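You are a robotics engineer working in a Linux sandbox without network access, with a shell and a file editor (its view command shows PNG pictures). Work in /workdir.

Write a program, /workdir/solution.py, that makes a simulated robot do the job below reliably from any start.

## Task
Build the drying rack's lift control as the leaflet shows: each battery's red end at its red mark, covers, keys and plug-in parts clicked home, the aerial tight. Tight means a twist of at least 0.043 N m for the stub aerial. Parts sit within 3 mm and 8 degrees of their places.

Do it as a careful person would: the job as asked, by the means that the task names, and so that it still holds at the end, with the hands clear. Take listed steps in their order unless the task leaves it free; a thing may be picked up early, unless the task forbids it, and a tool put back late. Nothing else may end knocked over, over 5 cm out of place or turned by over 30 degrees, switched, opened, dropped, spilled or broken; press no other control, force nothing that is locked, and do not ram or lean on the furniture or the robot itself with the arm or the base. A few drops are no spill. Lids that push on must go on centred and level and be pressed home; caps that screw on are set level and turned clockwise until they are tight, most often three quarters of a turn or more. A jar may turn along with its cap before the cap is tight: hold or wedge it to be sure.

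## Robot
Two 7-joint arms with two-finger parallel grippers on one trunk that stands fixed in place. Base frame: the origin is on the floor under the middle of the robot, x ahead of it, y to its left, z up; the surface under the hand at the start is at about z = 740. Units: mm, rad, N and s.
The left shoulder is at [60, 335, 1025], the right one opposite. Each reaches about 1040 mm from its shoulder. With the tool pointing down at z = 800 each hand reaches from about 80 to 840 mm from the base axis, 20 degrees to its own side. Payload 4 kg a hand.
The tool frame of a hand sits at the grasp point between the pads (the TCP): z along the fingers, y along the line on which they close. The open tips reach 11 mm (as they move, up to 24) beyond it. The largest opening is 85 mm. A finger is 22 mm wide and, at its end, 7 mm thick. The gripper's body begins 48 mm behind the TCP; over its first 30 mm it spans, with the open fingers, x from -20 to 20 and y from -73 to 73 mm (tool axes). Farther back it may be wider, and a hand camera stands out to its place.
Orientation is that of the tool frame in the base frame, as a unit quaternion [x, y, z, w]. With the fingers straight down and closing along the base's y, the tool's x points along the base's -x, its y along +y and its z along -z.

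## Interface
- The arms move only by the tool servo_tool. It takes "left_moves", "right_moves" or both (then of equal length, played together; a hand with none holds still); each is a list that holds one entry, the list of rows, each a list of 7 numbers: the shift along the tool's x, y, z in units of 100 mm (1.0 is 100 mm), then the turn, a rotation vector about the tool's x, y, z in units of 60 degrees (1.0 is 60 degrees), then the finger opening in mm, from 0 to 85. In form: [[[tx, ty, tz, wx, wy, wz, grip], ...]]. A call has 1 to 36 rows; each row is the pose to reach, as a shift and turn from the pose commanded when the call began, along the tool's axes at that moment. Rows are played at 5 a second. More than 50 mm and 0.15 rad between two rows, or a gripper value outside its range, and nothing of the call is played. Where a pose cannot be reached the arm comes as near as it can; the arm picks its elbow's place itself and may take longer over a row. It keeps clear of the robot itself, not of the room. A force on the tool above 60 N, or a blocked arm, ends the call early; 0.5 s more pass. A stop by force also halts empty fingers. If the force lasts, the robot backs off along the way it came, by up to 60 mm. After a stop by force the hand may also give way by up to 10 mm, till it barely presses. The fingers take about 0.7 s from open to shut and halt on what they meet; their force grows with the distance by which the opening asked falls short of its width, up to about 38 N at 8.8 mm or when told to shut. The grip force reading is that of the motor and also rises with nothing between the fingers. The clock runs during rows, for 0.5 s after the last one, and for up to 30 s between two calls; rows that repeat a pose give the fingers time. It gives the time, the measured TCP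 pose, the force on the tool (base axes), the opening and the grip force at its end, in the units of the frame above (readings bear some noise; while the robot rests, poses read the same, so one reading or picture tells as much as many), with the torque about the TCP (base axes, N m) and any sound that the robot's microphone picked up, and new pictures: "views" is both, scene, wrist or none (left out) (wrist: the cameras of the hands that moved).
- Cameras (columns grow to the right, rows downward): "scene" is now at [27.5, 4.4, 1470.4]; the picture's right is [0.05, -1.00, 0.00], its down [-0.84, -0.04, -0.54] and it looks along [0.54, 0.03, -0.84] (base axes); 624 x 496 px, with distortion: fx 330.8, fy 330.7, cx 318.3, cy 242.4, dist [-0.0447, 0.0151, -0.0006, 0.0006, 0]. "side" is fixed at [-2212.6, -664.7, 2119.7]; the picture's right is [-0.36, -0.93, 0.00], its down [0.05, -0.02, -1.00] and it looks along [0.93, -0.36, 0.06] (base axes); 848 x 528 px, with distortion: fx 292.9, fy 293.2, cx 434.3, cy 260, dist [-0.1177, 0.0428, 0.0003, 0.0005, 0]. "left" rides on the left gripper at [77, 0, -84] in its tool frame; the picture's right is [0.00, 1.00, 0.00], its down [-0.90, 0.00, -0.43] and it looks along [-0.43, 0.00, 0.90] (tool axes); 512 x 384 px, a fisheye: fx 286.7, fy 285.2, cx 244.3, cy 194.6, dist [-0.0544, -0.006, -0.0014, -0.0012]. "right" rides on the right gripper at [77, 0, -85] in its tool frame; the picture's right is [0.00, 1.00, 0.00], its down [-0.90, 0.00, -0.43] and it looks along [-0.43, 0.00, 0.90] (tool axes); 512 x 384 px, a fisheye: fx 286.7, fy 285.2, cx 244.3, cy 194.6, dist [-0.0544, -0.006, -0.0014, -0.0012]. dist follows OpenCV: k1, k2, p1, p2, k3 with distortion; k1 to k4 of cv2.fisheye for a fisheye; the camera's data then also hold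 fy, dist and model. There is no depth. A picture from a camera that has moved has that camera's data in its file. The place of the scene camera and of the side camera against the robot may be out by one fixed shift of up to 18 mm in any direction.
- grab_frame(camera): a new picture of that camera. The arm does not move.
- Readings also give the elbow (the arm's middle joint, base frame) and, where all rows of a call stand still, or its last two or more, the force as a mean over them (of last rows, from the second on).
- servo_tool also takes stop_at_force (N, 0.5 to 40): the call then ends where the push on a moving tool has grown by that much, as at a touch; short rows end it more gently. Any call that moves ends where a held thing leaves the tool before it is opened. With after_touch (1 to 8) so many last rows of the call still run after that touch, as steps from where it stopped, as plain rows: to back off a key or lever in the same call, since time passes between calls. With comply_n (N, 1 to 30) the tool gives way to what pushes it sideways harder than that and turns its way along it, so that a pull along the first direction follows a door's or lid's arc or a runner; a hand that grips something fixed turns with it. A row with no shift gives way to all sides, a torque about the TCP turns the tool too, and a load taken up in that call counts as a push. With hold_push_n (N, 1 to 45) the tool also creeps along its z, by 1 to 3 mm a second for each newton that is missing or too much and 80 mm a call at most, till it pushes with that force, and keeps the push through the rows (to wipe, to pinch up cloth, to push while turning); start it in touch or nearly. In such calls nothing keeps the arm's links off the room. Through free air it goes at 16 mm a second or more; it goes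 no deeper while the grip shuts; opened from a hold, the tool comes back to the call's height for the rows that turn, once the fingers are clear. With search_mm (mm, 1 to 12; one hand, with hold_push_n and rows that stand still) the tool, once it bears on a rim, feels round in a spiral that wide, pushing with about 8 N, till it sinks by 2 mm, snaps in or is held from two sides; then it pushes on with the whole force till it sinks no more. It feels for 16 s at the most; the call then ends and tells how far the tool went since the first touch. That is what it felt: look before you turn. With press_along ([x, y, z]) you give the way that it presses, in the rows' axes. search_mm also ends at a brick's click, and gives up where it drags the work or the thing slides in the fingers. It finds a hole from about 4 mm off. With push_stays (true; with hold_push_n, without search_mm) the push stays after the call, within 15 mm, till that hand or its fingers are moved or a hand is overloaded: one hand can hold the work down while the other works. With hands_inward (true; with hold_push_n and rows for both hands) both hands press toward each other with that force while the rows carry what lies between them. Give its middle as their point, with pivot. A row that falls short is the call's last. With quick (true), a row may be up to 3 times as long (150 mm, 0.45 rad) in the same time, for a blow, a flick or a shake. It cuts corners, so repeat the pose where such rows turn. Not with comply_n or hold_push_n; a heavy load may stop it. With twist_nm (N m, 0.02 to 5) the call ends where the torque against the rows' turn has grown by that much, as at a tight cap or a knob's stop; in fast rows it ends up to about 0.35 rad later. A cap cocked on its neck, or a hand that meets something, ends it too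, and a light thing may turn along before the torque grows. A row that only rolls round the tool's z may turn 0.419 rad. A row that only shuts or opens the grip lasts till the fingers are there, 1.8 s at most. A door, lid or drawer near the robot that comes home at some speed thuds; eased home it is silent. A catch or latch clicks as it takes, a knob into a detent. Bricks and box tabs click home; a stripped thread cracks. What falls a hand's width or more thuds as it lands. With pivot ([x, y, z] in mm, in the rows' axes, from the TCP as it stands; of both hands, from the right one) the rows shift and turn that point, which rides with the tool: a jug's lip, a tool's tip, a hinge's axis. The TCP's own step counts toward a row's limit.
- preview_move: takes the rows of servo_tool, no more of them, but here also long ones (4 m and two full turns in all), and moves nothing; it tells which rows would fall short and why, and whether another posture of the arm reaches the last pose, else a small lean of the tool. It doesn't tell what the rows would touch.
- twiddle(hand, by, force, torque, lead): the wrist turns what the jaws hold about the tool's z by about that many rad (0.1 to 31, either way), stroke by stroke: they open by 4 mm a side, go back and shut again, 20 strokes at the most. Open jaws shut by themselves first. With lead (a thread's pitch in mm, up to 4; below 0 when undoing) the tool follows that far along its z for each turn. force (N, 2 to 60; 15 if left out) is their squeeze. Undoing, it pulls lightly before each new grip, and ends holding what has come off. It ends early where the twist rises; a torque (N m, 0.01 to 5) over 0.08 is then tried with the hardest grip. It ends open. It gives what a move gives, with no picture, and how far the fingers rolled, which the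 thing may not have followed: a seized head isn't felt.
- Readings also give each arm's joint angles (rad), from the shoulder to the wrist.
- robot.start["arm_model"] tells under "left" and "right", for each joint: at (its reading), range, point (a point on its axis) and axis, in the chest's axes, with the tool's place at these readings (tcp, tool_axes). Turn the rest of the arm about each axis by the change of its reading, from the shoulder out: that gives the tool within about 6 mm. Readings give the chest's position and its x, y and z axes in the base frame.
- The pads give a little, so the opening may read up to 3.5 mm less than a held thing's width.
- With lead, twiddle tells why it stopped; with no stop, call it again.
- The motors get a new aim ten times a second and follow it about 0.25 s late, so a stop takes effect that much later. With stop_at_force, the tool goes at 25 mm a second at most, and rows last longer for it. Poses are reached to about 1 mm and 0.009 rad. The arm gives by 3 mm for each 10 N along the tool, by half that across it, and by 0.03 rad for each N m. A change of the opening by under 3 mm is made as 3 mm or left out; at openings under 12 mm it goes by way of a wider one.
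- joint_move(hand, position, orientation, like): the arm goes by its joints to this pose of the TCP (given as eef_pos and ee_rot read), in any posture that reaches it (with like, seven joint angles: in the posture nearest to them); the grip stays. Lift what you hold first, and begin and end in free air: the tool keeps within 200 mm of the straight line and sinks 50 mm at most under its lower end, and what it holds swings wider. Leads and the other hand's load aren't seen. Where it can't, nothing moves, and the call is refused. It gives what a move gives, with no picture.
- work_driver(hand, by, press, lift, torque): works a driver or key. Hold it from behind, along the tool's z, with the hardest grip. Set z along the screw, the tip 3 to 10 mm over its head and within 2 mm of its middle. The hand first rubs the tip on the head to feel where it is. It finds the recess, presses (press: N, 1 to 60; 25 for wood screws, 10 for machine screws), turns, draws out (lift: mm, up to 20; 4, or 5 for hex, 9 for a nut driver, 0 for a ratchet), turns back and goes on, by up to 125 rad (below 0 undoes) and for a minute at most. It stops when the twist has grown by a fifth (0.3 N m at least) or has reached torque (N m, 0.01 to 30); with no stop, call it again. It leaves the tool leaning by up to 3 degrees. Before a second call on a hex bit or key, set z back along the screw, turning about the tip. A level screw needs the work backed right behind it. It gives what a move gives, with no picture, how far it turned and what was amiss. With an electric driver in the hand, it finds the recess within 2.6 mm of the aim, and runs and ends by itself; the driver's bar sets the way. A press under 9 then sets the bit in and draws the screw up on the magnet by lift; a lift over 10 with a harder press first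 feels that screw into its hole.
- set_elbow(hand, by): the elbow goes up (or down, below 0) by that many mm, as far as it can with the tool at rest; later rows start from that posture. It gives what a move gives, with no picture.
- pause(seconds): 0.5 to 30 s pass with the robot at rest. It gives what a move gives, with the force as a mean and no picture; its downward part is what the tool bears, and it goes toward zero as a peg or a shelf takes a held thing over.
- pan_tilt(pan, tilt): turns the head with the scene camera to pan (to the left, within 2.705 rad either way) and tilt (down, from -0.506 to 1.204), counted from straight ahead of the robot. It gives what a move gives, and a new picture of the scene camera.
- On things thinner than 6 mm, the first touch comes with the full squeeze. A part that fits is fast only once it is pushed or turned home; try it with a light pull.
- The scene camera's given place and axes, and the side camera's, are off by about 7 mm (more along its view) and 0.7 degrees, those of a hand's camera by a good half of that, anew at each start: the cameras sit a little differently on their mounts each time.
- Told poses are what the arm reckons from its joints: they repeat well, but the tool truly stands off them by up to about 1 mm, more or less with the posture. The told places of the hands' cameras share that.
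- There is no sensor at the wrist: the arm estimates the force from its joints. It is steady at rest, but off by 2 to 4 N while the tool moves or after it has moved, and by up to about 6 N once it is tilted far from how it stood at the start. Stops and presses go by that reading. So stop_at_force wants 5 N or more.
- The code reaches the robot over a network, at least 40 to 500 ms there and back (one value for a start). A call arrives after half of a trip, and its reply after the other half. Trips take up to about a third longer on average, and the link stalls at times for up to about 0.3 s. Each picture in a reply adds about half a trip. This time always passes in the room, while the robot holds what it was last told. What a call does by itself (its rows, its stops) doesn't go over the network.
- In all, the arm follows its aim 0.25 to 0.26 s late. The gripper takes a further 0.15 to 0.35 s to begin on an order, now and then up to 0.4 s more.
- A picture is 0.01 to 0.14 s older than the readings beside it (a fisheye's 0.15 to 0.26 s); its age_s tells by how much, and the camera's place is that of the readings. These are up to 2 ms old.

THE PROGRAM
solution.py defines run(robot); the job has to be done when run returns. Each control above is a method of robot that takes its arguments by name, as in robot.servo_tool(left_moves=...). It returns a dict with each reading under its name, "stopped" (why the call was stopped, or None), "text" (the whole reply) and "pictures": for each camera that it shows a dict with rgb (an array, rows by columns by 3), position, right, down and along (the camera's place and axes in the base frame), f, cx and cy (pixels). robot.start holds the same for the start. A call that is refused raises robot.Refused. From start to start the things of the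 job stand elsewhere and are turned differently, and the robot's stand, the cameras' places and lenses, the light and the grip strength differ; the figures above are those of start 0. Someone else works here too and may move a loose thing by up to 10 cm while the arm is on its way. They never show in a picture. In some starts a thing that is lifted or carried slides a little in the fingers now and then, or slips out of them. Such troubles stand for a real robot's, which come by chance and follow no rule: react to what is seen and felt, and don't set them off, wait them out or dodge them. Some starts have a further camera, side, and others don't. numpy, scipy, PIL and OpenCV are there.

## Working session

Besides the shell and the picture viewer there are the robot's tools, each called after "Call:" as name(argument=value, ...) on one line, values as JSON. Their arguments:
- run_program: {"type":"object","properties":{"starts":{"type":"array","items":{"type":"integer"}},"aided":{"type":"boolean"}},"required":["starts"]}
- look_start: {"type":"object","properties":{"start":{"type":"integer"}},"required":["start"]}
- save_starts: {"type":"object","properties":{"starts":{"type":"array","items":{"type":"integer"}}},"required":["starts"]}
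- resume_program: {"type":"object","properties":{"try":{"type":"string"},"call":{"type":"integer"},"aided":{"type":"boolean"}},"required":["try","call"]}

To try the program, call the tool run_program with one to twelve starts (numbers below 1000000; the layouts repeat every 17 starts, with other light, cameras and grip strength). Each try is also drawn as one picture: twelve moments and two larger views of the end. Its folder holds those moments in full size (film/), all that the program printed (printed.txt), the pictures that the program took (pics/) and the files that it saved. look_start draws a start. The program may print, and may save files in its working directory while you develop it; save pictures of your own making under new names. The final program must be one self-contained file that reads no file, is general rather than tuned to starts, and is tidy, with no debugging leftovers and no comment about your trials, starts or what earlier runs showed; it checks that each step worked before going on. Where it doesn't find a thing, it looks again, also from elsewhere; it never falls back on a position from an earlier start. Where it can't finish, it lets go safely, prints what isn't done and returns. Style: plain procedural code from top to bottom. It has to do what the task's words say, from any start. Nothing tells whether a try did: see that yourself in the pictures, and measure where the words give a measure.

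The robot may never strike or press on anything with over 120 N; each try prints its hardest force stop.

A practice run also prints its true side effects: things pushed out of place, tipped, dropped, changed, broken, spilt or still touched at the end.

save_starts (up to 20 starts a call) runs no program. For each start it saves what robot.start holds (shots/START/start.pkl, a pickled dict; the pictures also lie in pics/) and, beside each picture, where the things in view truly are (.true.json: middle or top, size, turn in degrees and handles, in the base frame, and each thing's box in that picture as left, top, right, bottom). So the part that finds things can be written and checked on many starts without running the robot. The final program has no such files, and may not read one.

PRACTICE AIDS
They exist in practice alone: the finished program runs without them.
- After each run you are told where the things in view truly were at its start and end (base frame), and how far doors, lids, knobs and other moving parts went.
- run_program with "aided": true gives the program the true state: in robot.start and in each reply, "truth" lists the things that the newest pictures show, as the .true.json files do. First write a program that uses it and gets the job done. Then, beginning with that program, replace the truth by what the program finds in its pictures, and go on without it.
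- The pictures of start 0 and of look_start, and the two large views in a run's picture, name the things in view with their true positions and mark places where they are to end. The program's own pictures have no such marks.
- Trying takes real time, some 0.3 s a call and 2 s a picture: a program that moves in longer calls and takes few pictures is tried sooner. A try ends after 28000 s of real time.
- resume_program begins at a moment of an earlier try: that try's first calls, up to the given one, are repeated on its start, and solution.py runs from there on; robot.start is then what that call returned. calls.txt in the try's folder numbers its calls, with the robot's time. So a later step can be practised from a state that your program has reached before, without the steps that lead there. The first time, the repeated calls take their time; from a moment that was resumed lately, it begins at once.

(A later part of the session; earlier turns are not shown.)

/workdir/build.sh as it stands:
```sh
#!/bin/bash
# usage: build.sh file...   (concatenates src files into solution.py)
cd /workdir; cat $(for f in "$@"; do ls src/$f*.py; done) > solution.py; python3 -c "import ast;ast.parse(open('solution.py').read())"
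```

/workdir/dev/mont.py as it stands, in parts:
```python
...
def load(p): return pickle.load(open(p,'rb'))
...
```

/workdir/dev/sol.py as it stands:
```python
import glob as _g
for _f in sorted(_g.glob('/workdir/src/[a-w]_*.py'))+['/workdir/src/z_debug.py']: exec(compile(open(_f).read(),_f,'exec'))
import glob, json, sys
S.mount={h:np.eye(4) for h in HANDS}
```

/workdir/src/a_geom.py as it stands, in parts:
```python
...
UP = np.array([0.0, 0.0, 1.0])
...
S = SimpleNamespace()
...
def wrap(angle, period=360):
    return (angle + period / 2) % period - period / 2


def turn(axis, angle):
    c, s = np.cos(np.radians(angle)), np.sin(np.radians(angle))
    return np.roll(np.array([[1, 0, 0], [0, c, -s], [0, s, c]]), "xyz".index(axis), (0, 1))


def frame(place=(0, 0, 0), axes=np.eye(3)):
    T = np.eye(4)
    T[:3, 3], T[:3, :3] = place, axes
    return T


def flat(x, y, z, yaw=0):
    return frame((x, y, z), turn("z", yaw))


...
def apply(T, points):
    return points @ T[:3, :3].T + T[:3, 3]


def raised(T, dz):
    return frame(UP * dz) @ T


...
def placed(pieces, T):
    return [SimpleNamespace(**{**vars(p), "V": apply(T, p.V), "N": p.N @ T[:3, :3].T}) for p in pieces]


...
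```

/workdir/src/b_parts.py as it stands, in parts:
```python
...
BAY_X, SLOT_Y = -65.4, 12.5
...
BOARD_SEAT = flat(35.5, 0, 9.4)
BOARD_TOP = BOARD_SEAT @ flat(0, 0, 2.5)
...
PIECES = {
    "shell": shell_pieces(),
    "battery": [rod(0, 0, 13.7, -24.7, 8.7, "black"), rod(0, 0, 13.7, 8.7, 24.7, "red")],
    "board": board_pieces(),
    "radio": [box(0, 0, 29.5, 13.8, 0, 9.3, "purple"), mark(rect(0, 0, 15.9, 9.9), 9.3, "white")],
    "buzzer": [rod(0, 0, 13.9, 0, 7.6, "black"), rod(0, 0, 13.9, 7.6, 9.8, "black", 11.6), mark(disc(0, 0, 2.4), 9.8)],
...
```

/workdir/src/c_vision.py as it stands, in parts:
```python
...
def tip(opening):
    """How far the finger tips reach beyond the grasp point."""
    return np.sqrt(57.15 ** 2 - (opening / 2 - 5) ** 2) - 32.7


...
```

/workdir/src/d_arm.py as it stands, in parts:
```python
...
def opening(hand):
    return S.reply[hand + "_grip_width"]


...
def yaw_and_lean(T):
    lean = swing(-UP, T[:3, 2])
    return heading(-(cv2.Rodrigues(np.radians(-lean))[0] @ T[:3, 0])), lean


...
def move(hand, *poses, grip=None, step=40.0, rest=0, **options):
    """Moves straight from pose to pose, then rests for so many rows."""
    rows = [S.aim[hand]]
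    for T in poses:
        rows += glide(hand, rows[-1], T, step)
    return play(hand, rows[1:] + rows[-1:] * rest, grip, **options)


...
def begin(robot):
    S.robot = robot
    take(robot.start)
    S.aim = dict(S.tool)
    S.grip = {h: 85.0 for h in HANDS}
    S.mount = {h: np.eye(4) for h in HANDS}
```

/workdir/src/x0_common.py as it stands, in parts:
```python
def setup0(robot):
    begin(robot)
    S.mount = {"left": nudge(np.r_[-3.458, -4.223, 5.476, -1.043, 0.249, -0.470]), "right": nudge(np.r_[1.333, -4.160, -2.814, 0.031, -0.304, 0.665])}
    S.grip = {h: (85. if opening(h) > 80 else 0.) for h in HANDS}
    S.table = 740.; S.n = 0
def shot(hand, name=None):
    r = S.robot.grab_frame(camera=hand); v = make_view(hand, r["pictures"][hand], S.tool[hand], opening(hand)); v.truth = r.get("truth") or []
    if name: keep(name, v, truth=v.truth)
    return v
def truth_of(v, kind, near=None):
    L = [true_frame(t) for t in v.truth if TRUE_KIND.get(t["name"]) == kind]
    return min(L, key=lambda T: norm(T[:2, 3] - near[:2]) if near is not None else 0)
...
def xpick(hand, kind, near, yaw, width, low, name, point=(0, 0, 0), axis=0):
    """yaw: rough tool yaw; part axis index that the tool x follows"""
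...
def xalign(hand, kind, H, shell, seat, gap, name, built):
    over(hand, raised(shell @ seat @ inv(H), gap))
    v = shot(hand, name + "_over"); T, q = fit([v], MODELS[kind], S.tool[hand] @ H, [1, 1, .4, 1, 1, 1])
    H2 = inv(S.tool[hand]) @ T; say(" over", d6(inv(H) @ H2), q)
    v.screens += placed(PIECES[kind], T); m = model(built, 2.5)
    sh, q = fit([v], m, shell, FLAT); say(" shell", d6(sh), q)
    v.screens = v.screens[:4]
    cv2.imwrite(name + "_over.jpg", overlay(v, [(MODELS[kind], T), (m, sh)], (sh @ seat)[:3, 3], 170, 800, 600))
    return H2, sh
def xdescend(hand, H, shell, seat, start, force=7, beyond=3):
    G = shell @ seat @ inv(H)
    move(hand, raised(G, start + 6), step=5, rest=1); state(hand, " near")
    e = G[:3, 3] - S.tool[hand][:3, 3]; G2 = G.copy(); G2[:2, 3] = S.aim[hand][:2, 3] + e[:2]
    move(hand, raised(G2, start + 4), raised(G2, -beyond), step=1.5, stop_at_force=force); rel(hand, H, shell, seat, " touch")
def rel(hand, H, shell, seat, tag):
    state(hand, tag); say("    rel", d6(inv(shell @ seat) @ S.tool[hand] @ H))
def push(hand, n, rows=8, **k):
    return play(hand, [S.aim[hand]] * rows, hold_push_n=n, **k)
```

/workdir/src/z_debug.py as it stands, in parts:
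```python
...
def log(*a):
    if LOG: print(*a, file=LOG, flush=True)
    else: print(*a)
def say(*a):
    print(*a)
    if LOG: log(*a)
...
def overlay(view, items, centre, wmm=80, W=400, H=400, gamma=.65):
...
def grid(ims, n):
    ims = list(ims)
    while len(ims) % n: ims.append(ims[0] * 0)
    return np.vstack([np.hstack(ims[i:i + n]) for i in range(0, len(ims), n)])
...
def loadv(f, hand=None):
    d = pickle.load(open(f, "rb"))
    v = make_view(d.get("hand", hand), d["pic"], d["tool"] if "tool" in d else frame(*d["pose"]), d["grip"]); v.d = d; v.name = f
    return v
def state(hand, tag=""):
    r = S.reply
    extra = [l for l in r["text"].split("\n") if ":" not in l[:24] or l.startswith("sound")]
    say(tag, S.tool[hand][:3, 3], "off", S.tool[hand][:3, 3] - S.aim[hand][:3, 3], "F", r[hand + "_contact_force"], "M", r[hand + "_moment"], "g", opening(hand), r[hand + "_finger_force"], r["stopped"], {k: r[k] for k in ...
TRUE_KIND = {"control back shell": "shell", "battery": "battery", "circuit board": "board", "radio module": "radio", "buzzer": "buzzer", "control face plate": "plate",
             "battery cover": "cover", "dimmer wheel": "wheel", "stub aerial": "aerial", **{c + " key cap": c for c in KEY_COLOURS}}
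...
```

```bash
cd /workdir; cut -c1-170 runs/006_start0/log.txt | head -32; python3 -c "
import cv2,numpy as np
D='runs/006_start0/'
a=[cv2.resize(cv2.imread(D+n+'.jpg'),(800,600)) for n in ('bat0_held','bat0_over','bat1_held','bat1_over')]
cv2.imwrite('/tmp/a.png',np.vstack([np.hstack(a[:2]),np.hstack(a[2:])]))"
```

```text
shell [582.7   56.24 740.26   0.01   0.15 -51.27] 0.6179834
bat0 fit [499.85 150.99 746.28 -37.92  84.07  37.93] 0.6423996
down [499.7 151.  768.6] off [-0.15  0.01 -0.32] F [-0.1, 0.3, -0.9] M [-0.07, 0.07, -0.07] g 27.6 0.0 None {} ["left joints allow a turn about the tool's z of: [2.094, -
shut [499.8 150.9 768.7] off [-0.05 -0.09 -0.22] F [-0.2, 0.3, -0.8] M [-0.06, 0.05, -0.06] g 13.9 37.9 None {} ["left joints allow a turn about the tool's z of: [2.094, 
 held [ -0.1    0.12  22.42  -0.11 -90.     0.29] [ 0.16  0.74 -0.07 -0.7   0.68 -0.03] 0.6542832
side -1 -1.0
 over [ 0.05  0.21 -0.06  0.61  0.02 -0.  ] 0.56937957
 shell [583.27  56.03 738.91   0.28   0.54 -51.41] 0.6081411
 near [534.4  99.5 793. ] off [ 0.5  -0.05  0.51] F [-0.7, 0.6, -0.6] M [-0.28, -0.06, 0.03] g 13.9 37.5 None {} ["left joints allow a turn about the tool's z of: [3.316,
 touch [533.8  98.7 781.1] off [0. 0. 0.] F [0.3, 0.7, -0.1] M [-0.32, -0.02, 0.1] g 13.9 38.1 stopped in row 13 (left hand): the force on the tool changed by as much as 
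    rel [-7.61  0.57 -0.64  0.21  0.31 -0.16]
 push15 [534.5  98.1 776.9] off [0. 0. 0.] F [-1.6, 1.8, 14.5] M [-0.18, 0.24, 0.04] g 13.9 37.7 None {} ["left joints allow a turn about the tool's z of: [3.316, -4.363]
    rel [-3.41  0.35 -1.67  0.31  0.52 -0.25]
 open [534.3  98.3 776.9] off [-0.2  0.2 -0. ] F [1.2, 1.1, 1.1] M [-0.22, 0.21, 0.07] g 17.5 0.0 None {} ["left joints allow a turn about the tool's z of: [3.316, -4.189
[{'name': 'battery', 'centre': [371.0, 180.0, 747.0], 'size': [50.0, 14.0, 14.0], 'yaw': 112.0, 'tilt': 135, 'foot_top_z': [737.0, 757.0]}, {'name': 'battery', 'centre': 
 tip [532.8  99.4 785.8] off [0. 0. 0.] F [1.0, 1.6, 0.7] M [-0.27, 0.25, -0.01] g 0.0 27.5 stopped in row 8 (left hand): the force on the tool changed by as much as was 
3.837503656136164
 push [532.9  99.3 785.3] off [0. 0. 0.] F [-5.0, 4.6, 19.7] M [-0.15, 0.34, -0.03] g 0.0 28.0 None {} ["left joints allow a turn about the tool's z of: [3.316, -4.189]"]
3.337503656136164
 push [532.9  99.2 784.9] off [0. 0. 0.] F [-11.8, 8.3, 41.2] M [-0.16, 0.39, -0.02] g 0.0 28.2 None {} ["left joints allow a turn about the tool's z of: [3.316, -4.363]"
2.9375036561361867
bat1 fit [370.96 179.97 746.24 -84.34  58.12  84.34] 0.6260947
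down [371.7 180.6 768.9] off [ 0.74  0.63 -0.02] F [0.3, 0.3, -0.4] M [-0.12, 0.02, 0.01] g 28.1 0.1 None {} ["left joints allow a turn about the tool's z of: [3.491, -5.
shut [371.7 180.6 768.9] off [ 0.74  0.63 -0.02] F [0.4, 0.3, -0.4] M [-0.11, 0.05, 0.04] g 13.9 37.2 None {} ["left joints allow a turn about the tool's z of: [3.491, -5
 held [  0.42   0.9   22.66  -0.03 -89.74  -0.09] [ 0.06 -0.42  0.04  0.02  0.48 -0.01] 0.76436573
side 1 -1.0
 over [-0.08  0.13  0.12  0.52  0.09  0.04] 0.6197321
 shell [583.52  56.42 740.26   0.06   0.07 -51.43] 0.4995529
 near [553.  114.7 792.2] off [ 0.97 -0.28 -1.1 ] F [-1.6, 0.2, -0.6] M [-0.05, -0.26, 0.12] g 13.9 37.5 None {} ["left joints allow a turn about the tool's z of: [6.283,
 touch [551.4 114.6 781.1] off [0. 0. 0.] F [-0.3, 2.4, -1.0] M [-0.32, 0.08, 0.05] g 13.9 37.9 stopped in row 13 (left hand): the force on the tool changed by as much as
    rel [-6.8  -0.73 -0.3   0.47  0.49  0.01]
 push15 [552.7 114.9 776.8] off [0. 0. 0.] F [-1.9, 0.8, 13.5] M [0.14, 0.54, -0.08] g 13.9 37.4 None {} ["left joints allow a turn about the tool's z of: [6.283, -1.222]
```

View /tmp/a.png

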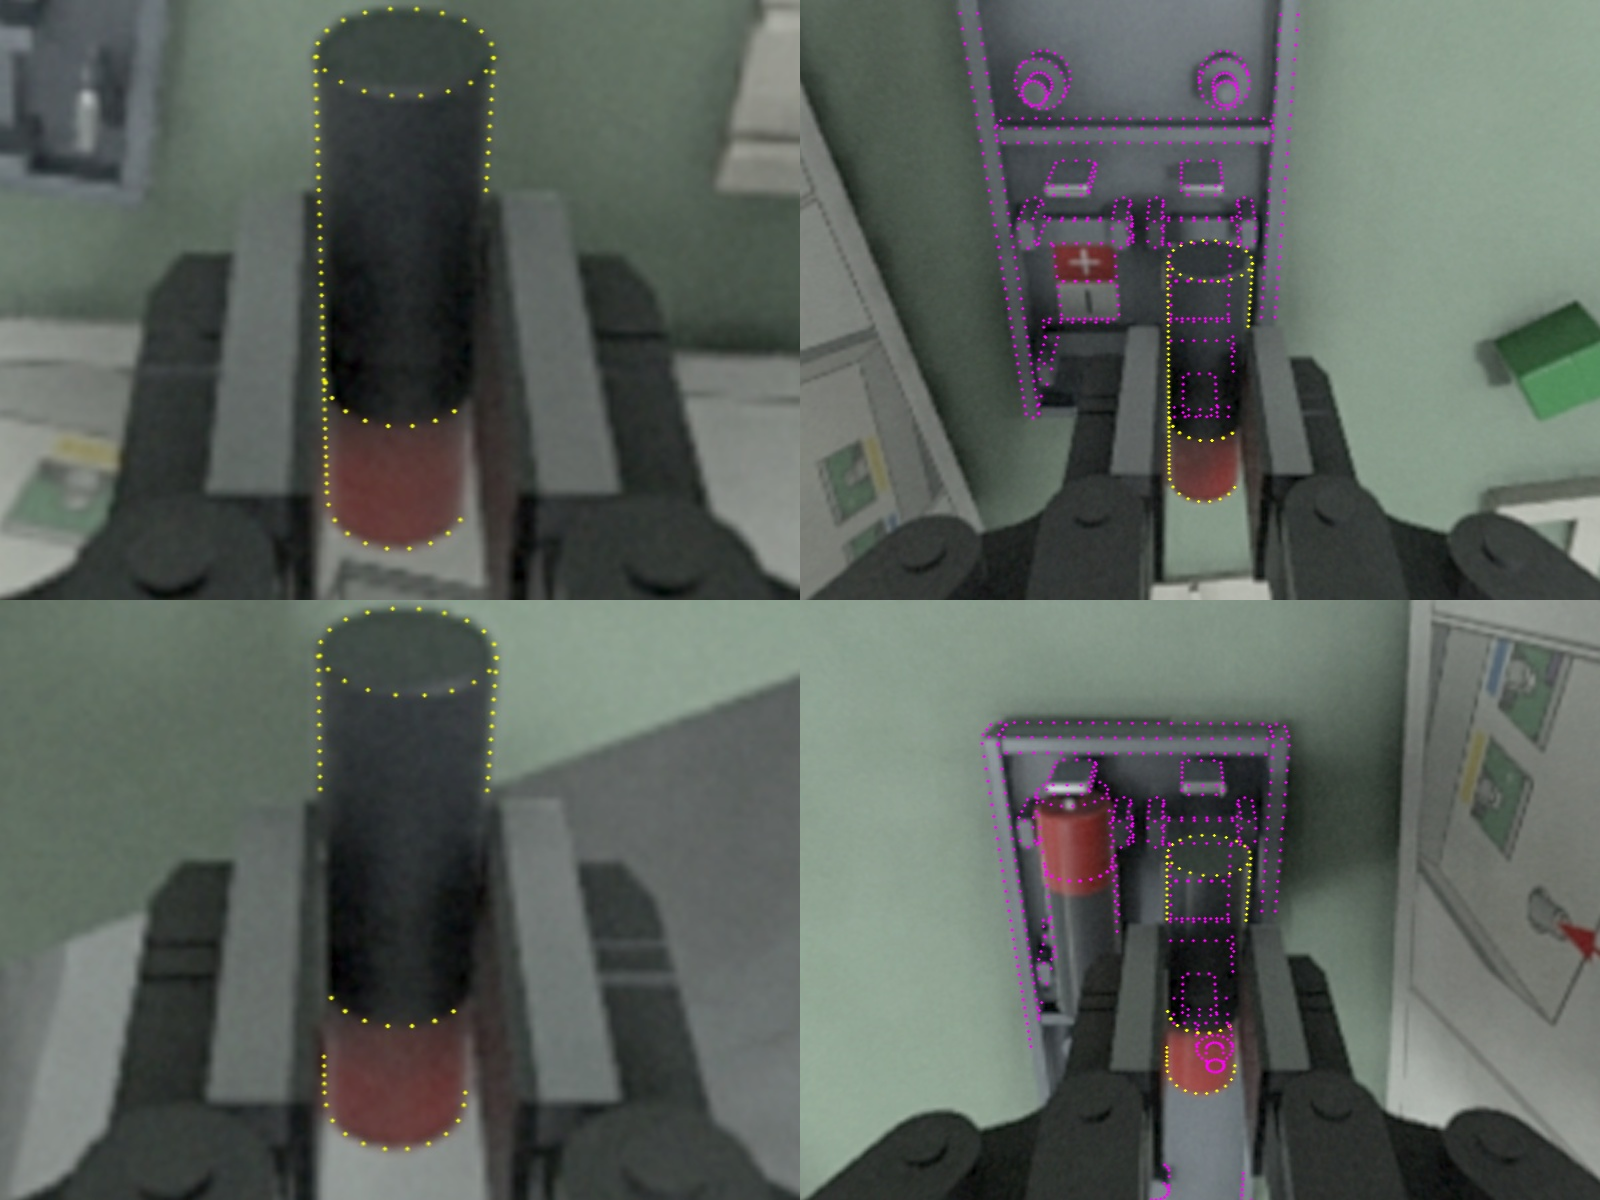

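```bash
cd /workdir/dev; cat > t3.py <<'E'
from sol import *
S.mount=pickle.load(open('fix0.pkl','rb'))
sh=flat(583.5,56,740,-51.4)
ims=[]
for n in ('bat0_done','bat0_pressed','bat1_done','bat1_pressed'):
    v=loadv('../runs/006_start0/%s.pkl'%n)
    ims.append(overlay(v,[],apply(sh,np.array([BAY_X,0,10])),100,700,600,.5))
cv2.imwrite('/tmp/a.png',grid(ims,2))
E
python3 t3.py
```

```text
(no output)
```

View /tmp/a.png

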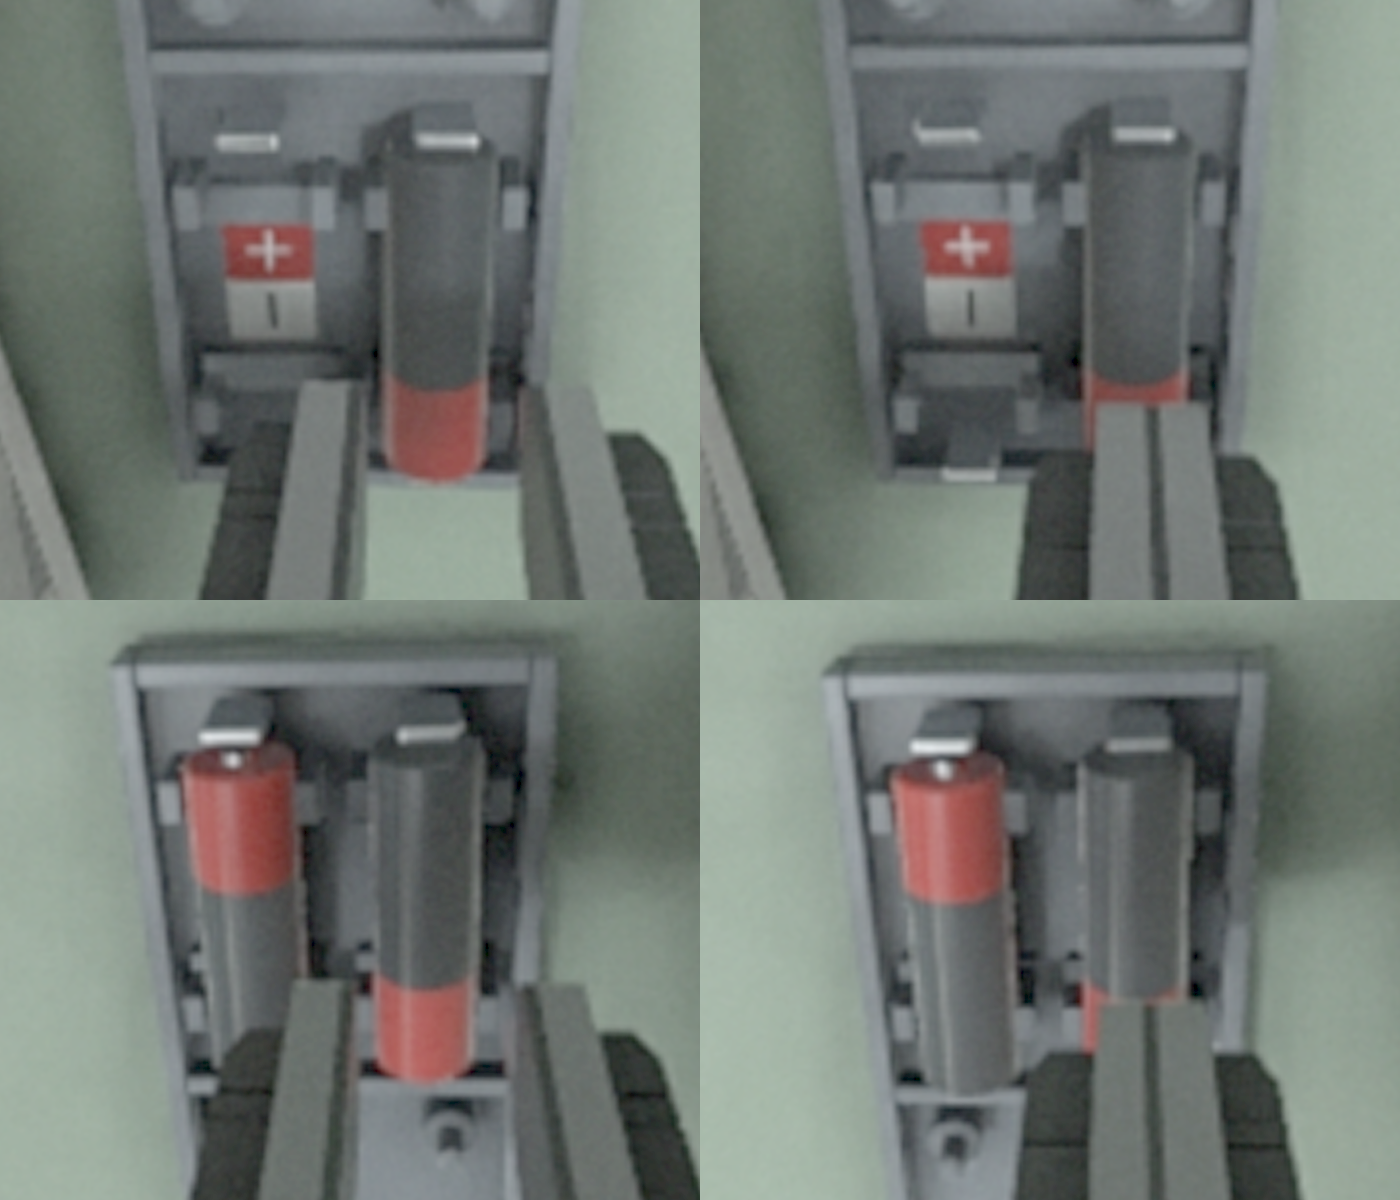

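View /workdir/runs/006_start0/film.png

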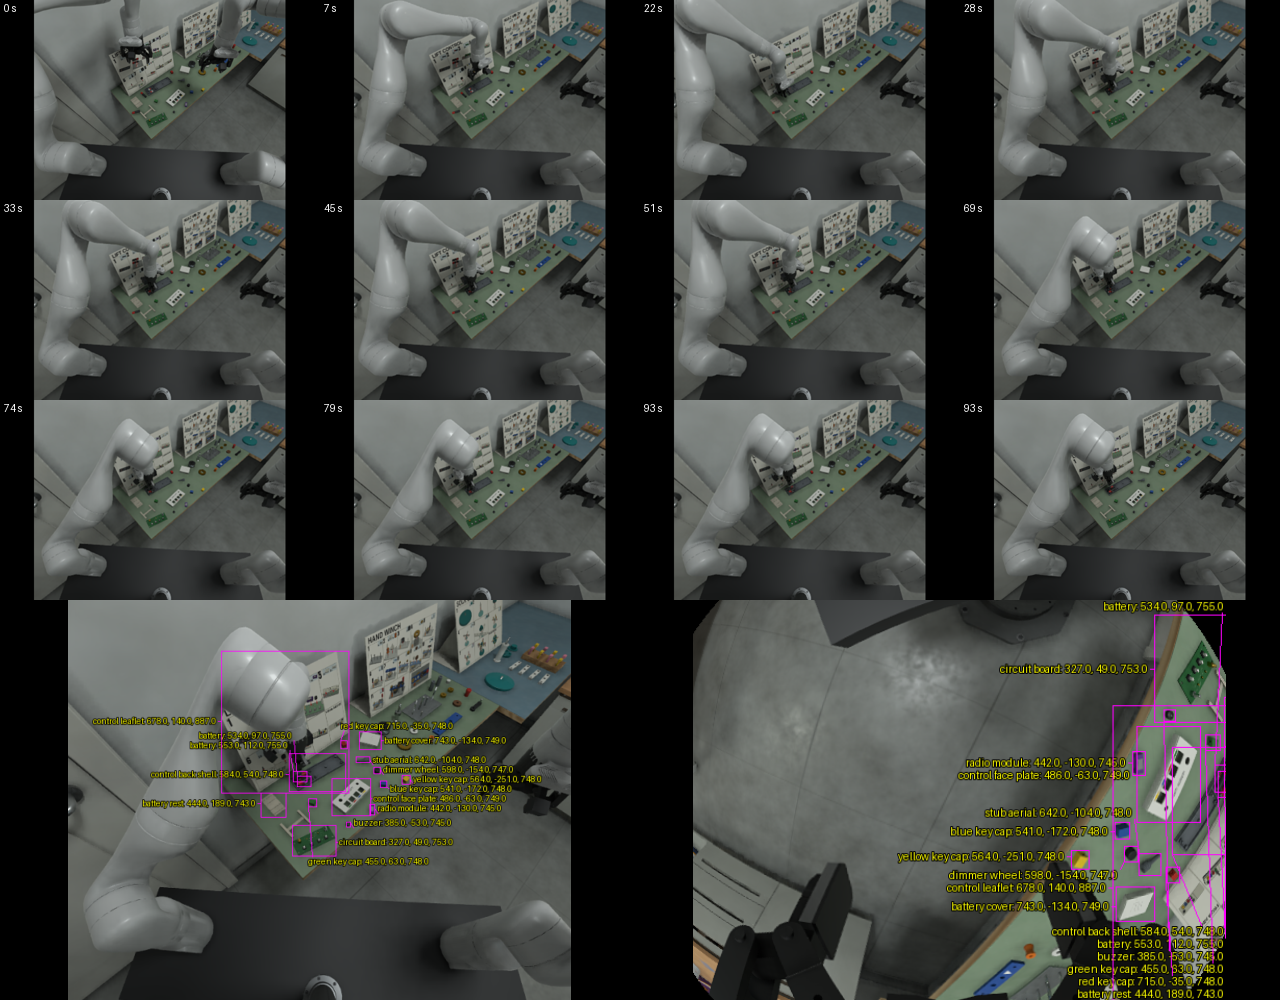

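```bash
cd /workdir; python3 - <<'E'
import re
s=open('src/z_debug.py').read()
a=s.index('def state('); b=s.index('TRUE_KIND')
s=s[:a]+'''def odd_lines(r):
    return [l[:150] for l in r["text"].split("\\n") if not l.startswith(("clock", "left_", "right_", "chest", "head pan", "left joints allow", "right joints allow"))]
def state(hand, tag=""):
    r = S.reply
    say(tag, S.tool[hand][:3, 3], "off", S.tool[hand][:3, 3] - S.aim[hand][:3, 3], "F", r[hand + "_contact_force"], "M", r[hand + "_moment"], "g", opening(hand), r[hand + "_finger_force"], [l[:12] if l.startswith("stopped") else l for l in odd_lines(r)])
class Spy:
    def __init__(self, robot): self.robot = robot; self.start = robot.start; self.Refused = robot.Refused; self.n = 0
    def __getattr__(self, name):
        def call(**k):
            r = getattr(self.robot, name)(**k); self.n += 1
            h = "left" if "left_moves" in k else "right" if "right_moves" in k else k.get("hand")
            brief = {a: b for a, b in k.items() if not a.endswith("_moves") and a != "views"}
            if h and h + "_eef_pos" in r:
                log("  #%d" % self.n, name[:5], h[0], len(k[h + "_moves"][0]) if name == "servo_tool" else "", brief or "", r[h + "_eef_pos"], "F", r[h + "_contact_force"], "g", r[h + "_grip_width"], "el", [round(x) for x in r[h + "_elbow"]], "q7", r[h + "_joint angles"][6], *odd_lines(r))
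            else: log("  #%d" % self.n, name, brief)
            return r
        return call
'''+s[b:]
open('src/z_debug.py','w').write(s)
s=open('src/x0_common.py').read()
s=s.replace("    begin(robot)","    begin(Spy(robot))").replace("v.screens = v.screens[:4]","pass")
open('src/x0_common.py','w').write(s)
E
cat > src/x1_exp.py <<'E'
def fingertip(h, P, forces=(20, 40)):
    move(h, raised(P, 12), grip=0, rest=4); move(h, raised(P, -3), step=1.5, stop_at_force=7); state(h, " tip"); say(S.tool[h][2, 3] - P[2, 3])
    for n in forces:
        push(h, n); state(h, " push"); say(S.tool[h][2, 3] - P[2, 3])
    move(h, raised(S.aim[h], 30), rest=2)
def run(robot):
    setup0(robot)
    h = "left"
    shell = flat(583.5, 56, 740, -51.4)
    built = list(PIECES["shell"])
    for side in (1, -1): built += placed(PIECES["battery"], frame([BAY_X, side * SLOT_Y, 15], turn("y", 90 * side)))
    for kind, near, yaw, width, low, seat, start, top in (
            ("board", [327, 49], 121, 49, 0.7, BOARD_SEAT, 7, 2.5),
            ("radio", [442, -130], 174, 13.8, 2.5, BOARD_TOP @ flat(-8, 12.5, 0), 6, 9.3),
            ("buzzer", [385, -53], 128, 13.9, 2.5, BOARD_TOP @ flat(21, 12.5, 0), 6, 9.8)):
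        H = xpick(h, kind, near, yaw, width, low, kind, axis=None if kind == "buzzer" else 0)
        if kind == "buzzer": seat = seat @ flat(0, 0, 0, wrap(180 - yaw_and_lean(inv(H))[0]))
        H, shell = xalign(h, kind, H, shell, seat, 28, kind, built)
        xdescend(h, H, shell, seat, start)
        for n in (10, 20, 30):
            push(h, n); rel(h, H, shell, seat, " push%d" % n)
        move(h, S.aim[h], grip=width + 5, rest=4); state(h, " open")
        move(h, raised(S.aim[h], 40), rest=2); v = shot(h, kind + "_done"); say([t for t in v.truth if TRUE_KIND.get(t["name"]) == kind])
        fingertip(h, frame((shell @ seat)[:3, 3] + UP * (top + tip(0)) + (shell[:3, 1] * 3 if kind == "board" else 0), S.aim[h][:3, :3]))
        built += placed(PIECES[kind], seat)
    v = shot(h, "end")
E
./build.sh a_ b_ c_ d_ z_ x0 x1
```

```text
(no output)
```

Call:
resume_program(try="006_start0", call=49, aided=true)

```text
start 0: the program ran to its end; ended at 219 s after 67 calls; force stops 0; side effects: ct board is still touched; picture: runs/007_start0/film.png
truly, at the start (base frame, mm): control back shell middle [583.0, 55.0, 748.0], turned -52.0 degrees; battery middle [371.0, 180.0, 747.0], turned 112.0 degrees; battery middle [501.0, 151.0, 747.0], turned 48.0 degrees; circuit board middle [327.0, 49.0, 753.0], turned -59.0 degrees; radio module middle [442.0, -130.0, 745.0], turned -6.0 degrees; buzzer middle [385.0, -53.0, 745.0], turned 7.0 degrees; control face plate middle [486.0, -63.0, 749.0], turned -39.0 degrees; battery cover middle [743.0, -134.0, 749.0], turned 75.0 degrees; dimmer wheel middle [598.0, -154.0, 747.0], turned 104.0 degrees; stub aerial middle [642.0, -104.0, 748.0], turned 97.0 degrees; green key cap middle [455.0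, 63.0, 748.0], turned 70.0 degrees; red key cap middle [715.0, -35.0, 748.0], turned 31.0 degrees; blue key cap middle [541.0, -172.0, 748.0], turned -97.0 degrees; yellow key cap middle [564.0, -251.0, 748.0], turned -38.0 degrees; control leaflet middle [678.0, 140.0, 887.0], turned -45.0 degrees; battery rest middle [444.0, 189.0, 743.0], turned -45.0 degrees
truly, at the end (base frame, mm): control back shell middle [602.0, 58.0, 748.0], turned -45.0 degrees; battery middle [564.0, 112.0, 755.0], turned -45.0 degrees; battery middle [547.0, 95.0, 755.0], turned 135.0 degrees; circuit board middle [639.0, 25.0, 764.0], turned -45.0 degrees; radio module middle [623.0, 42.0, 758.0], turned -42.0 degrees; buzzer middle [637.0, 23.0, 760.0], turned 6.0 degrees; control face plate middle [486.0, -63.0, 749.0], turned -39.0 degrees; battery cover middle [743.0, -134.0, 749.0], turned 75.0 degrees; dimmer wheel middle [598.0, -154.0, 747.0], turned 104.0 degrees; stub aerial middle [642.0, -104.0, 748.0], turned 97.0 degrees; green key cap middle [455.0, 63.0, 748.0], turned 70.0 degrees; red key cap middle [715.0, -35.0, 748.0], turned 31.0 degrees; blue key cap middle [541.0, -172.0, 748.0], turned -97.0 degrees; yellow key cap middle [564.0, -251.0, 748.0], turned -38.0 degrees; control leaflet middle [678.0, 140.0, 887.0], turned -45.0 degrees; battery rest middle [444.0, 189.0, 743.0], turned -45.0 degrees
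ff [0. 0. 0.] F [-7.7, 4.9, 30.2] M [-0.23, 0.45, 0.1] g 13.9 38.0 []
    rel [ 3.46  2.21 12.33  0.07 -0.78  0.07]
 open [615.9  39.8 791. ] off [ 0.4 -0.3  0.8] F [-0.3, 0.1, -0.4] M [-0.12, 0.11, 0.06] g 18.7 0.7 []
[{'name': 'radio module', 'centre': [620.0, 44.0, 758.0], 'size': [30.0, 14.0, 10.0], 'yaw': -46.0, 'tilt': 11, 'foot_top_z': [751.0, 764.0]}]
 tip [612.2  41.2 793.1] off [0. 0. 0.] F [0.0, 1.0, 1.2] M [-0.11, 0.09, 0.01] g 0.0 30.1 ['stopped in r']
7.761332112604009
 push [613.   40.9 792.7] off [0. 0. 0.] F [-6.6, 5.0, 19.8] M [-0.22, 0.24, 0.01] g 0.0 30.4 []
7.361332112604032
 push [613.6  40.3 792.4] off [0. 0. 0.] F [-12.9, 9.1, 39.8] M [-0.26, 0.3, 0.02] g 0.0 30.7 []
7.061332112603964
buzzer fit [385.26 -53.03 739.96   0.01   0.01   6.92] 0.65109754
down [385.2 -52.3 766.8] off [-0.06  0.73 -0.12] F [0.7, -0.9, -0.2] M [0.08, 0.13, 0.09] g 28.1 0.1 []
shut [385.3 -52.3 766.8] off [ 0.04  0.73 -0.12] F [0.7, -1.1, 0.0] M [0.11, 0.12, 0.07] g 13.9 38.2 []
 held [   0.51    0.5    26.84 -156.63   88.66   -0.2 ] [-0.44 -0.24 -0.12 -0.11  0.32  0.05] 0.4498974
 over [ 0.17 -0.16 -0.08 -0.17  0.16  0.05] 0.3869369
 shell [584.59  55.39 739.14   0.08   0.06 -51.54] 0.19282687
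 near [629.9  19.4 797.5] off [0. 0. 0.] F [-3.8, 3.6, 11.9] M [-0.23, 0.06, -0.08] g 13.9 37.7 []
 touch [630.3  19.3 797.1] off [0. 0. 0.] F [-0.1, -0.1, -0.1] M [-0.04, 0.04, -0.1] g 13.9 37.5 ['stopped in r']
    rel [ 0.76 -0.76 19.09 -0.3  -0.25 -0.  ]
 push10 [630.9  18.2 796.3] off [0. 0. 0.] F [-1.7, 1.1, 9.6] M [-0.14, 0.14, -0.09] g 13.9 38.0 []
    rel [ 1.16 -1.9  18.29 -0.24 -0.15 -0.11]
 push20 [631.2  18.8 792.6] off [0. 0. 0.] F [-5.2, 4.1, 15.5] M [-0.3, 0.09, -0.1] g 13.7 38.1 []
    rel [ 1.54 -1.35 14.59 -0.24 -0.15 -0.11]
 push30 [633.4  18.2 786.5] off [0. 0. 0.] F [-6.5, 4.1, 28.5] M [0.08, 0.23, 0.04] g 13.7 37.3 []
    rel [ 3.94 -2.19  8.49 -0.11 -0.79 -0.  ]
 open [633.6  18.  786.1] off [ 0.2 -0.2 -0.4] F [-0.1, 0.7, 1.3] M [-0.3, 0.06, 0.04] g 18.7 0.6 []
[{'name': 'buzzer', 'centre': [633.0, 22.0, 762.0], 'size': [14.0, 14.0, 10.0], 'yaw': 9.0, 'tilt': 30, 'foot_top_z': [754.0, 770.0]}]
 tip [629.2  18.9 794.6] off [0. 0. 0.] F [0.1, -1.0, 0.1] M [0.07, 0.17, -0.05] g 0.0 30.4 ['stopped in r']
9.60466893737032
 push [630.8  17.3 793.7] off [0. 0. 0.] F [-5.9, 1.0, 17.5] M [-0.09, 0.09, -0.02] g 0.0 27.4 []
8.704668937370343
 push [632.6  16.1 793.2] off [0. 0. 0.] F [-11.8, 4.4, 40.5] M [-0.17, 0.01, 0.0] g 0.0 27.7 []
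8.204668937370343
```

```bash
cd /workdir; cut -c1-200 runs/007_start0/log.txt | grep -v '^  #' | head -42; python3 -c "
import cv2,numpy as np
D='runs/007_start0/'
a=[cv2.resize(cv2.imread(D+n+'.jpg'),(800,600)) for n in ('board_held','board_over','radio_held','radio_over')]
cv2.imwrite('/tmp/a.png',np.vstack([np.hstack(a[:2]),np.hstack(a[2:])]))"
```

```text
board fit [327.43  48.78 740.62   0.11   0.19 -58.97] 0.67449236
down [327.5  47.9 760.8] off [ 0.07 -0.88 -0.92] F [0.3, 0.2, 1.0] M [-0.09, 0.1, 0.0] g 63.1 0.1 []
shut [327.7  47.6 761.2] off [ 0.27 -1.18 -0.52] F [0.6, -0.6, 6.2] M [0.23, 0.43, 0.0] g 49.2 37.7 []
 held [ -1.29  -0.3   20.57 179.78   0.23   0.96] [-0.01 -0.9  -0.6  -0.26  0.35 -0.01] 0.6649925
 over [ 0.1  -0.25 -0.21  0.1   0.2  -0.04] 0.6363043
 shell [583.21  54.48 739.59   0.15   0.17 -50.8 ] 0.58026713
 near [607.   26.5 783.4] off [ 0.26 -0.2   0.15] F [0.7, 0.0, -0.6] M [-0.06, 0.16, 0.05] g 49.2 37.5 []
 touch [607.4  27.  771.6] off [0. 0. 0.] F [2.0, 0.9, -0.2] M [-0.15, 0.32, 0.05] g 49.2 37.5 ['stopped in r']
    rel [ 0.23  0.78  1.35  0.21 -0.13  0.03]
 push10 [607.4  26.9 771.1] off [0. 0. 0.] F [-2.0, 1.5, 9.4] M [0.09, 0.32, 0.06] g 49.2 37.8 []
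    rel [ 0.21  0.62  0.85 -0.05  0.13  0.03]
 push20 [608.1  26.6 771.1] off [0. 0. 0.] F [-5.3, 2.8, 19.1] M [0.21, 0.38, 0.04] g 49.2 37.9 []
    rel [0.93 0.99 0.85 0.   0.03 0.03]
 push30 [608.9  26.2 770.8] off [0. 0. 0.] F [-8.1, 4.3, 28.6] M [0.18, 0.45, 0.07] g 49.2 37.7 []
    rel [ 1.88  1.38  0.55  0.05 -0.33  0.03]
 open [608.7  26.4 771.3] off [-0.2  0.2  0.5] F [-0.6, 0.5, -0.9] M [-0.04, -0.08, -0.01] g 54.0 0.2 []
[{'name': 'circuit board', 'centre': [608.0, 27.0, 763.0], 'size': [122.0, 49.0, 26.0], 'yaw': -51.0, 'tilt': 0, 'foot_top_z': [750.0, 776.0]}]
 tip [608.7  28.7 787.5] off [0. 0. 0.] F [1.3, 0.2, -0.2] M [-0.09, 0.29, 0.05] g 4.3 34.6 ['stopped in r']
11.910344579209209
 push [609.1  28.1 787.2] off [0. 0. 0.] F [-5.2, 4.0, 18.8] M [0.09, 0.51, 0.13] g 4.3 34.5 []
11.610344579209254
 push [610.3  27.3 784.7] off [0. 0. 0.] F [-11.6, 6.9, 38.9] M [0.23, 0.51, 0.21] g 4.3 34.5 []
9.110344579209254
radio fit [ 441.96 -129.84  740.38    0.01    0.02   -4.94] 0.75183886
down [ 442.3 -129.3  766.2] off [ 0.34  0.54 -0.72] F [0.0, 0.3, 1.1] M [-0.07, 0.08, 0.07] g 28.1 0.1 []
shut [ 442.3 -129.3  766.4] off [ 0.34  0.54 -0.52] F [0.1, 0.4, 1.4] M [-0.06, 0.05, 0.05] g 13.9 37.7 []
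 held [ -0.39   0.63  26.02 179.88   0.02   0.39] [ 0.48  0.07 -0.09  0.26  0.24  0.45] 0.79949975
 over [ 0.35 -0.02  0.02 -0.04  0.11  0.17] 0.7635177
 shell [584.83  54.21 740.01   0.17   0.2  -51.55] 0.14792147
 near [612.7  41.  797.7] off [0. 0. 0.] F [-3.6, 0.3, 13.0] M [-0.15, 0.1, 0.06] g 13.9 37.8 []
 touch [612.9  41.3 797.8] off [0. 0. 0.] F [0.4, 0.9, 0.9] M [-0.18, 0.16, 0.12] g 13.9 37.9 ['stopped in r']
    rel [ 0.6   0.91 19.91  0.03 -0.16  0.22]
 push10 [613.2  40.8 797.8] off [0. 0. 0.] F [-0.8, 1.8, 9.1] M [-0.33, 0.18, 0.12] g 13.9 37.1 []
    rel [ 1.13  0.93 19.91  0.24 -0.07  0.07]
 push20 [614.1  40.3 797.7] off [0. 0. 0.] F [-3.8, 3.8, 19.2] M [-0.33, 0.4, 0.12] g 13.9 38.0 []
    rel [ 2.1   1.27 19.81  0.13 -0.12  0.07]
 push30 [615.5  40.1 790.2] off [0. 0. 0.] F [-7.7, 4.9, 30.2] M [-0.23, 0.45, 0.1] g 13.9 38.0 []
    rel [ 3.46  2.21 12.33  0.07 -0.78  0.07]
 open [615.9  39.8 791. ] off [ 0.4 -0.3  0.8] F [-0.3, 0.1, -0.4] M [-0.12, 0.11, 0.06] g 18.7 0.7 []
[{'name': 'radio module', 'centre': [620.0, 44.0, 758.0], 'size': [30.0, 14.0, 10.0], 'yaw': -46.0, 'tilt': 11, 'foot_top_z': [751.0, 764.0]}]
 tip [612.2  41.2 793.1] off [0. 0. 0.] F [0.0, 1.0, 1.2] M [-0.11, 0.09, 0.01] g 0.0 30.1 ['stopped in r']
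7.761332112604009
```

View /tmp/a.png

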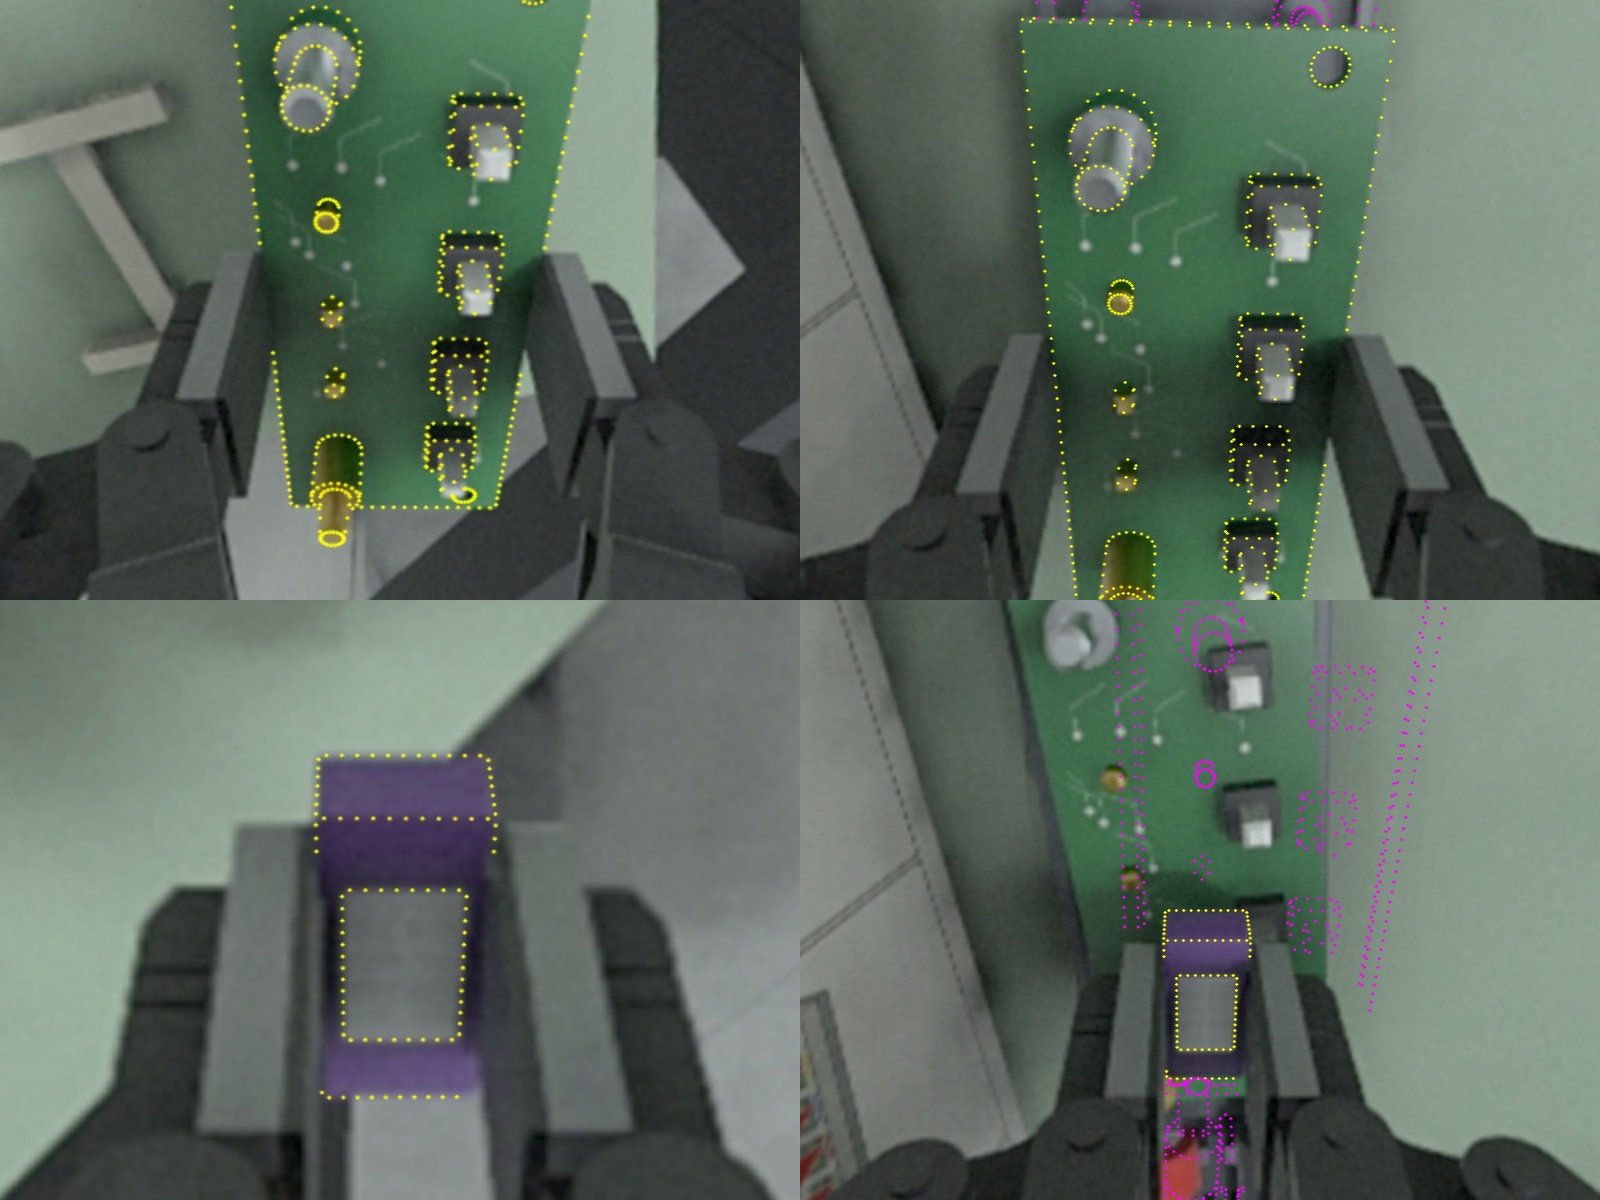

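```bash
cd /workdir; grep -n '^  #' runs/007_start0/log.txt | sed -n 12,22p | cut -c1-220; sed -n 60,72p runs/007_start0/calls.txt; python3 - <<'E'
s=open('/workdir/src/x1_exp.py').read()
s=s.replace('move(h, raised(P, 12), grip=0, rest=4);','move(h, S.aim[h], grip=0, rest=4); move(h, raised(P, 12), rest=1);')
s=s.replace('''            ("board", [327, 49], 121, 49, 0.7, BOARD_SEAT, 7, 2.5),\n''','')
s=s.replace("    for kind, near,","    built += placed(PIECES['board'], BOARD_SEAT); shell = flat(585, 54, 740, -51)\n    for kind, near,")
open('/workdir/src/x1_exp.py','w').write(s)
E
./build.sh a_ b_ c_ d_ z_ x0 x1
```

```text
21:  #12 servo l 8 {'hold_push_n': 10} [607.4, 26.9, 771.1] F [-2.0, 1.5, 9.4] g 49.2 el [379, 171, 1249] q7 0.342
24:  #13 servo l 8 {'hold_push_n': 20} [608.1, 26.6, 771.1] F [-5.3, 2.8, 19.1] g 49.2 el [379, 171, 1249] q7 0.342
27:  #14 servo l 8 {'hold_push_n': 30} [608.9, 26.2, 770.8] F [-8.1, 4.3, 28.6] g 49.2 el [379, 172, 1249] q7 0.342
30:  #15 servo l 5  [608.7, 26.4, 771.3] F [-0.6, 0.5, -0.9] g 54.0 el [379, 173, 1250] q7 0.342
32:  #16 servo l 4  [606.9, 26.7, 790.6] F [1.7, 0.4, 0.8] g 54.0 el [372, 176, 1261] q7 0.342
33:  #17 grab_frame {'camera': 'left'}
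35:  #18 servo l 5  [608.5, 29.2, 787.5] F [1.8, 0.7, 0.3] g 4.3 el [374, 177, 1259] q7 0.346
36:  #19 servo l 11 {'stop_at_force': 7} [608.7, 28.7, 787.5] F [1.3, 0.2, -0.2] g 4.3 el [375, 176, 1258] q7 0.346 stopped in row 5 (left hand): the force on the tool changed by as much as was asked; the commanded pose 
39:  #20 servo l 8 {'hold_push_n': 20} [609.1, 28.1, 787.2] F [-5.2, 4.0, 18.8] g 4.3 el [375, 175, 1257] q7 0.339
42:  #21 servo l 8 {'hold_push_n': 40} [610.3, 27.3, 784.7] F [-11.6, 6.9, 38.9] g 4.3 el [375, 174, 1256] q7 0.335
45:  #22 servo l 3  [609.2, 28.3, 787.4] F [-0.8, 1.6, 0.6] g 4.3 el [375, 176, 1258] q7 0.342
60 116.7 s servo_tool
61 119.0 s servo_tool
62 121.3 s servo_tool
63 123.7 s servo_tool
64 126.7 s servo_tool
65 128.2 s servo_tool
66 128.5 s grab_frame
67 130.3 s servo_tool
68 132.1 s servo_tool
69 134.4 s servo_tool
70 136.8 s servo_tool
71 138.1 s servo_tool
72 141.2 s servo_tool
```

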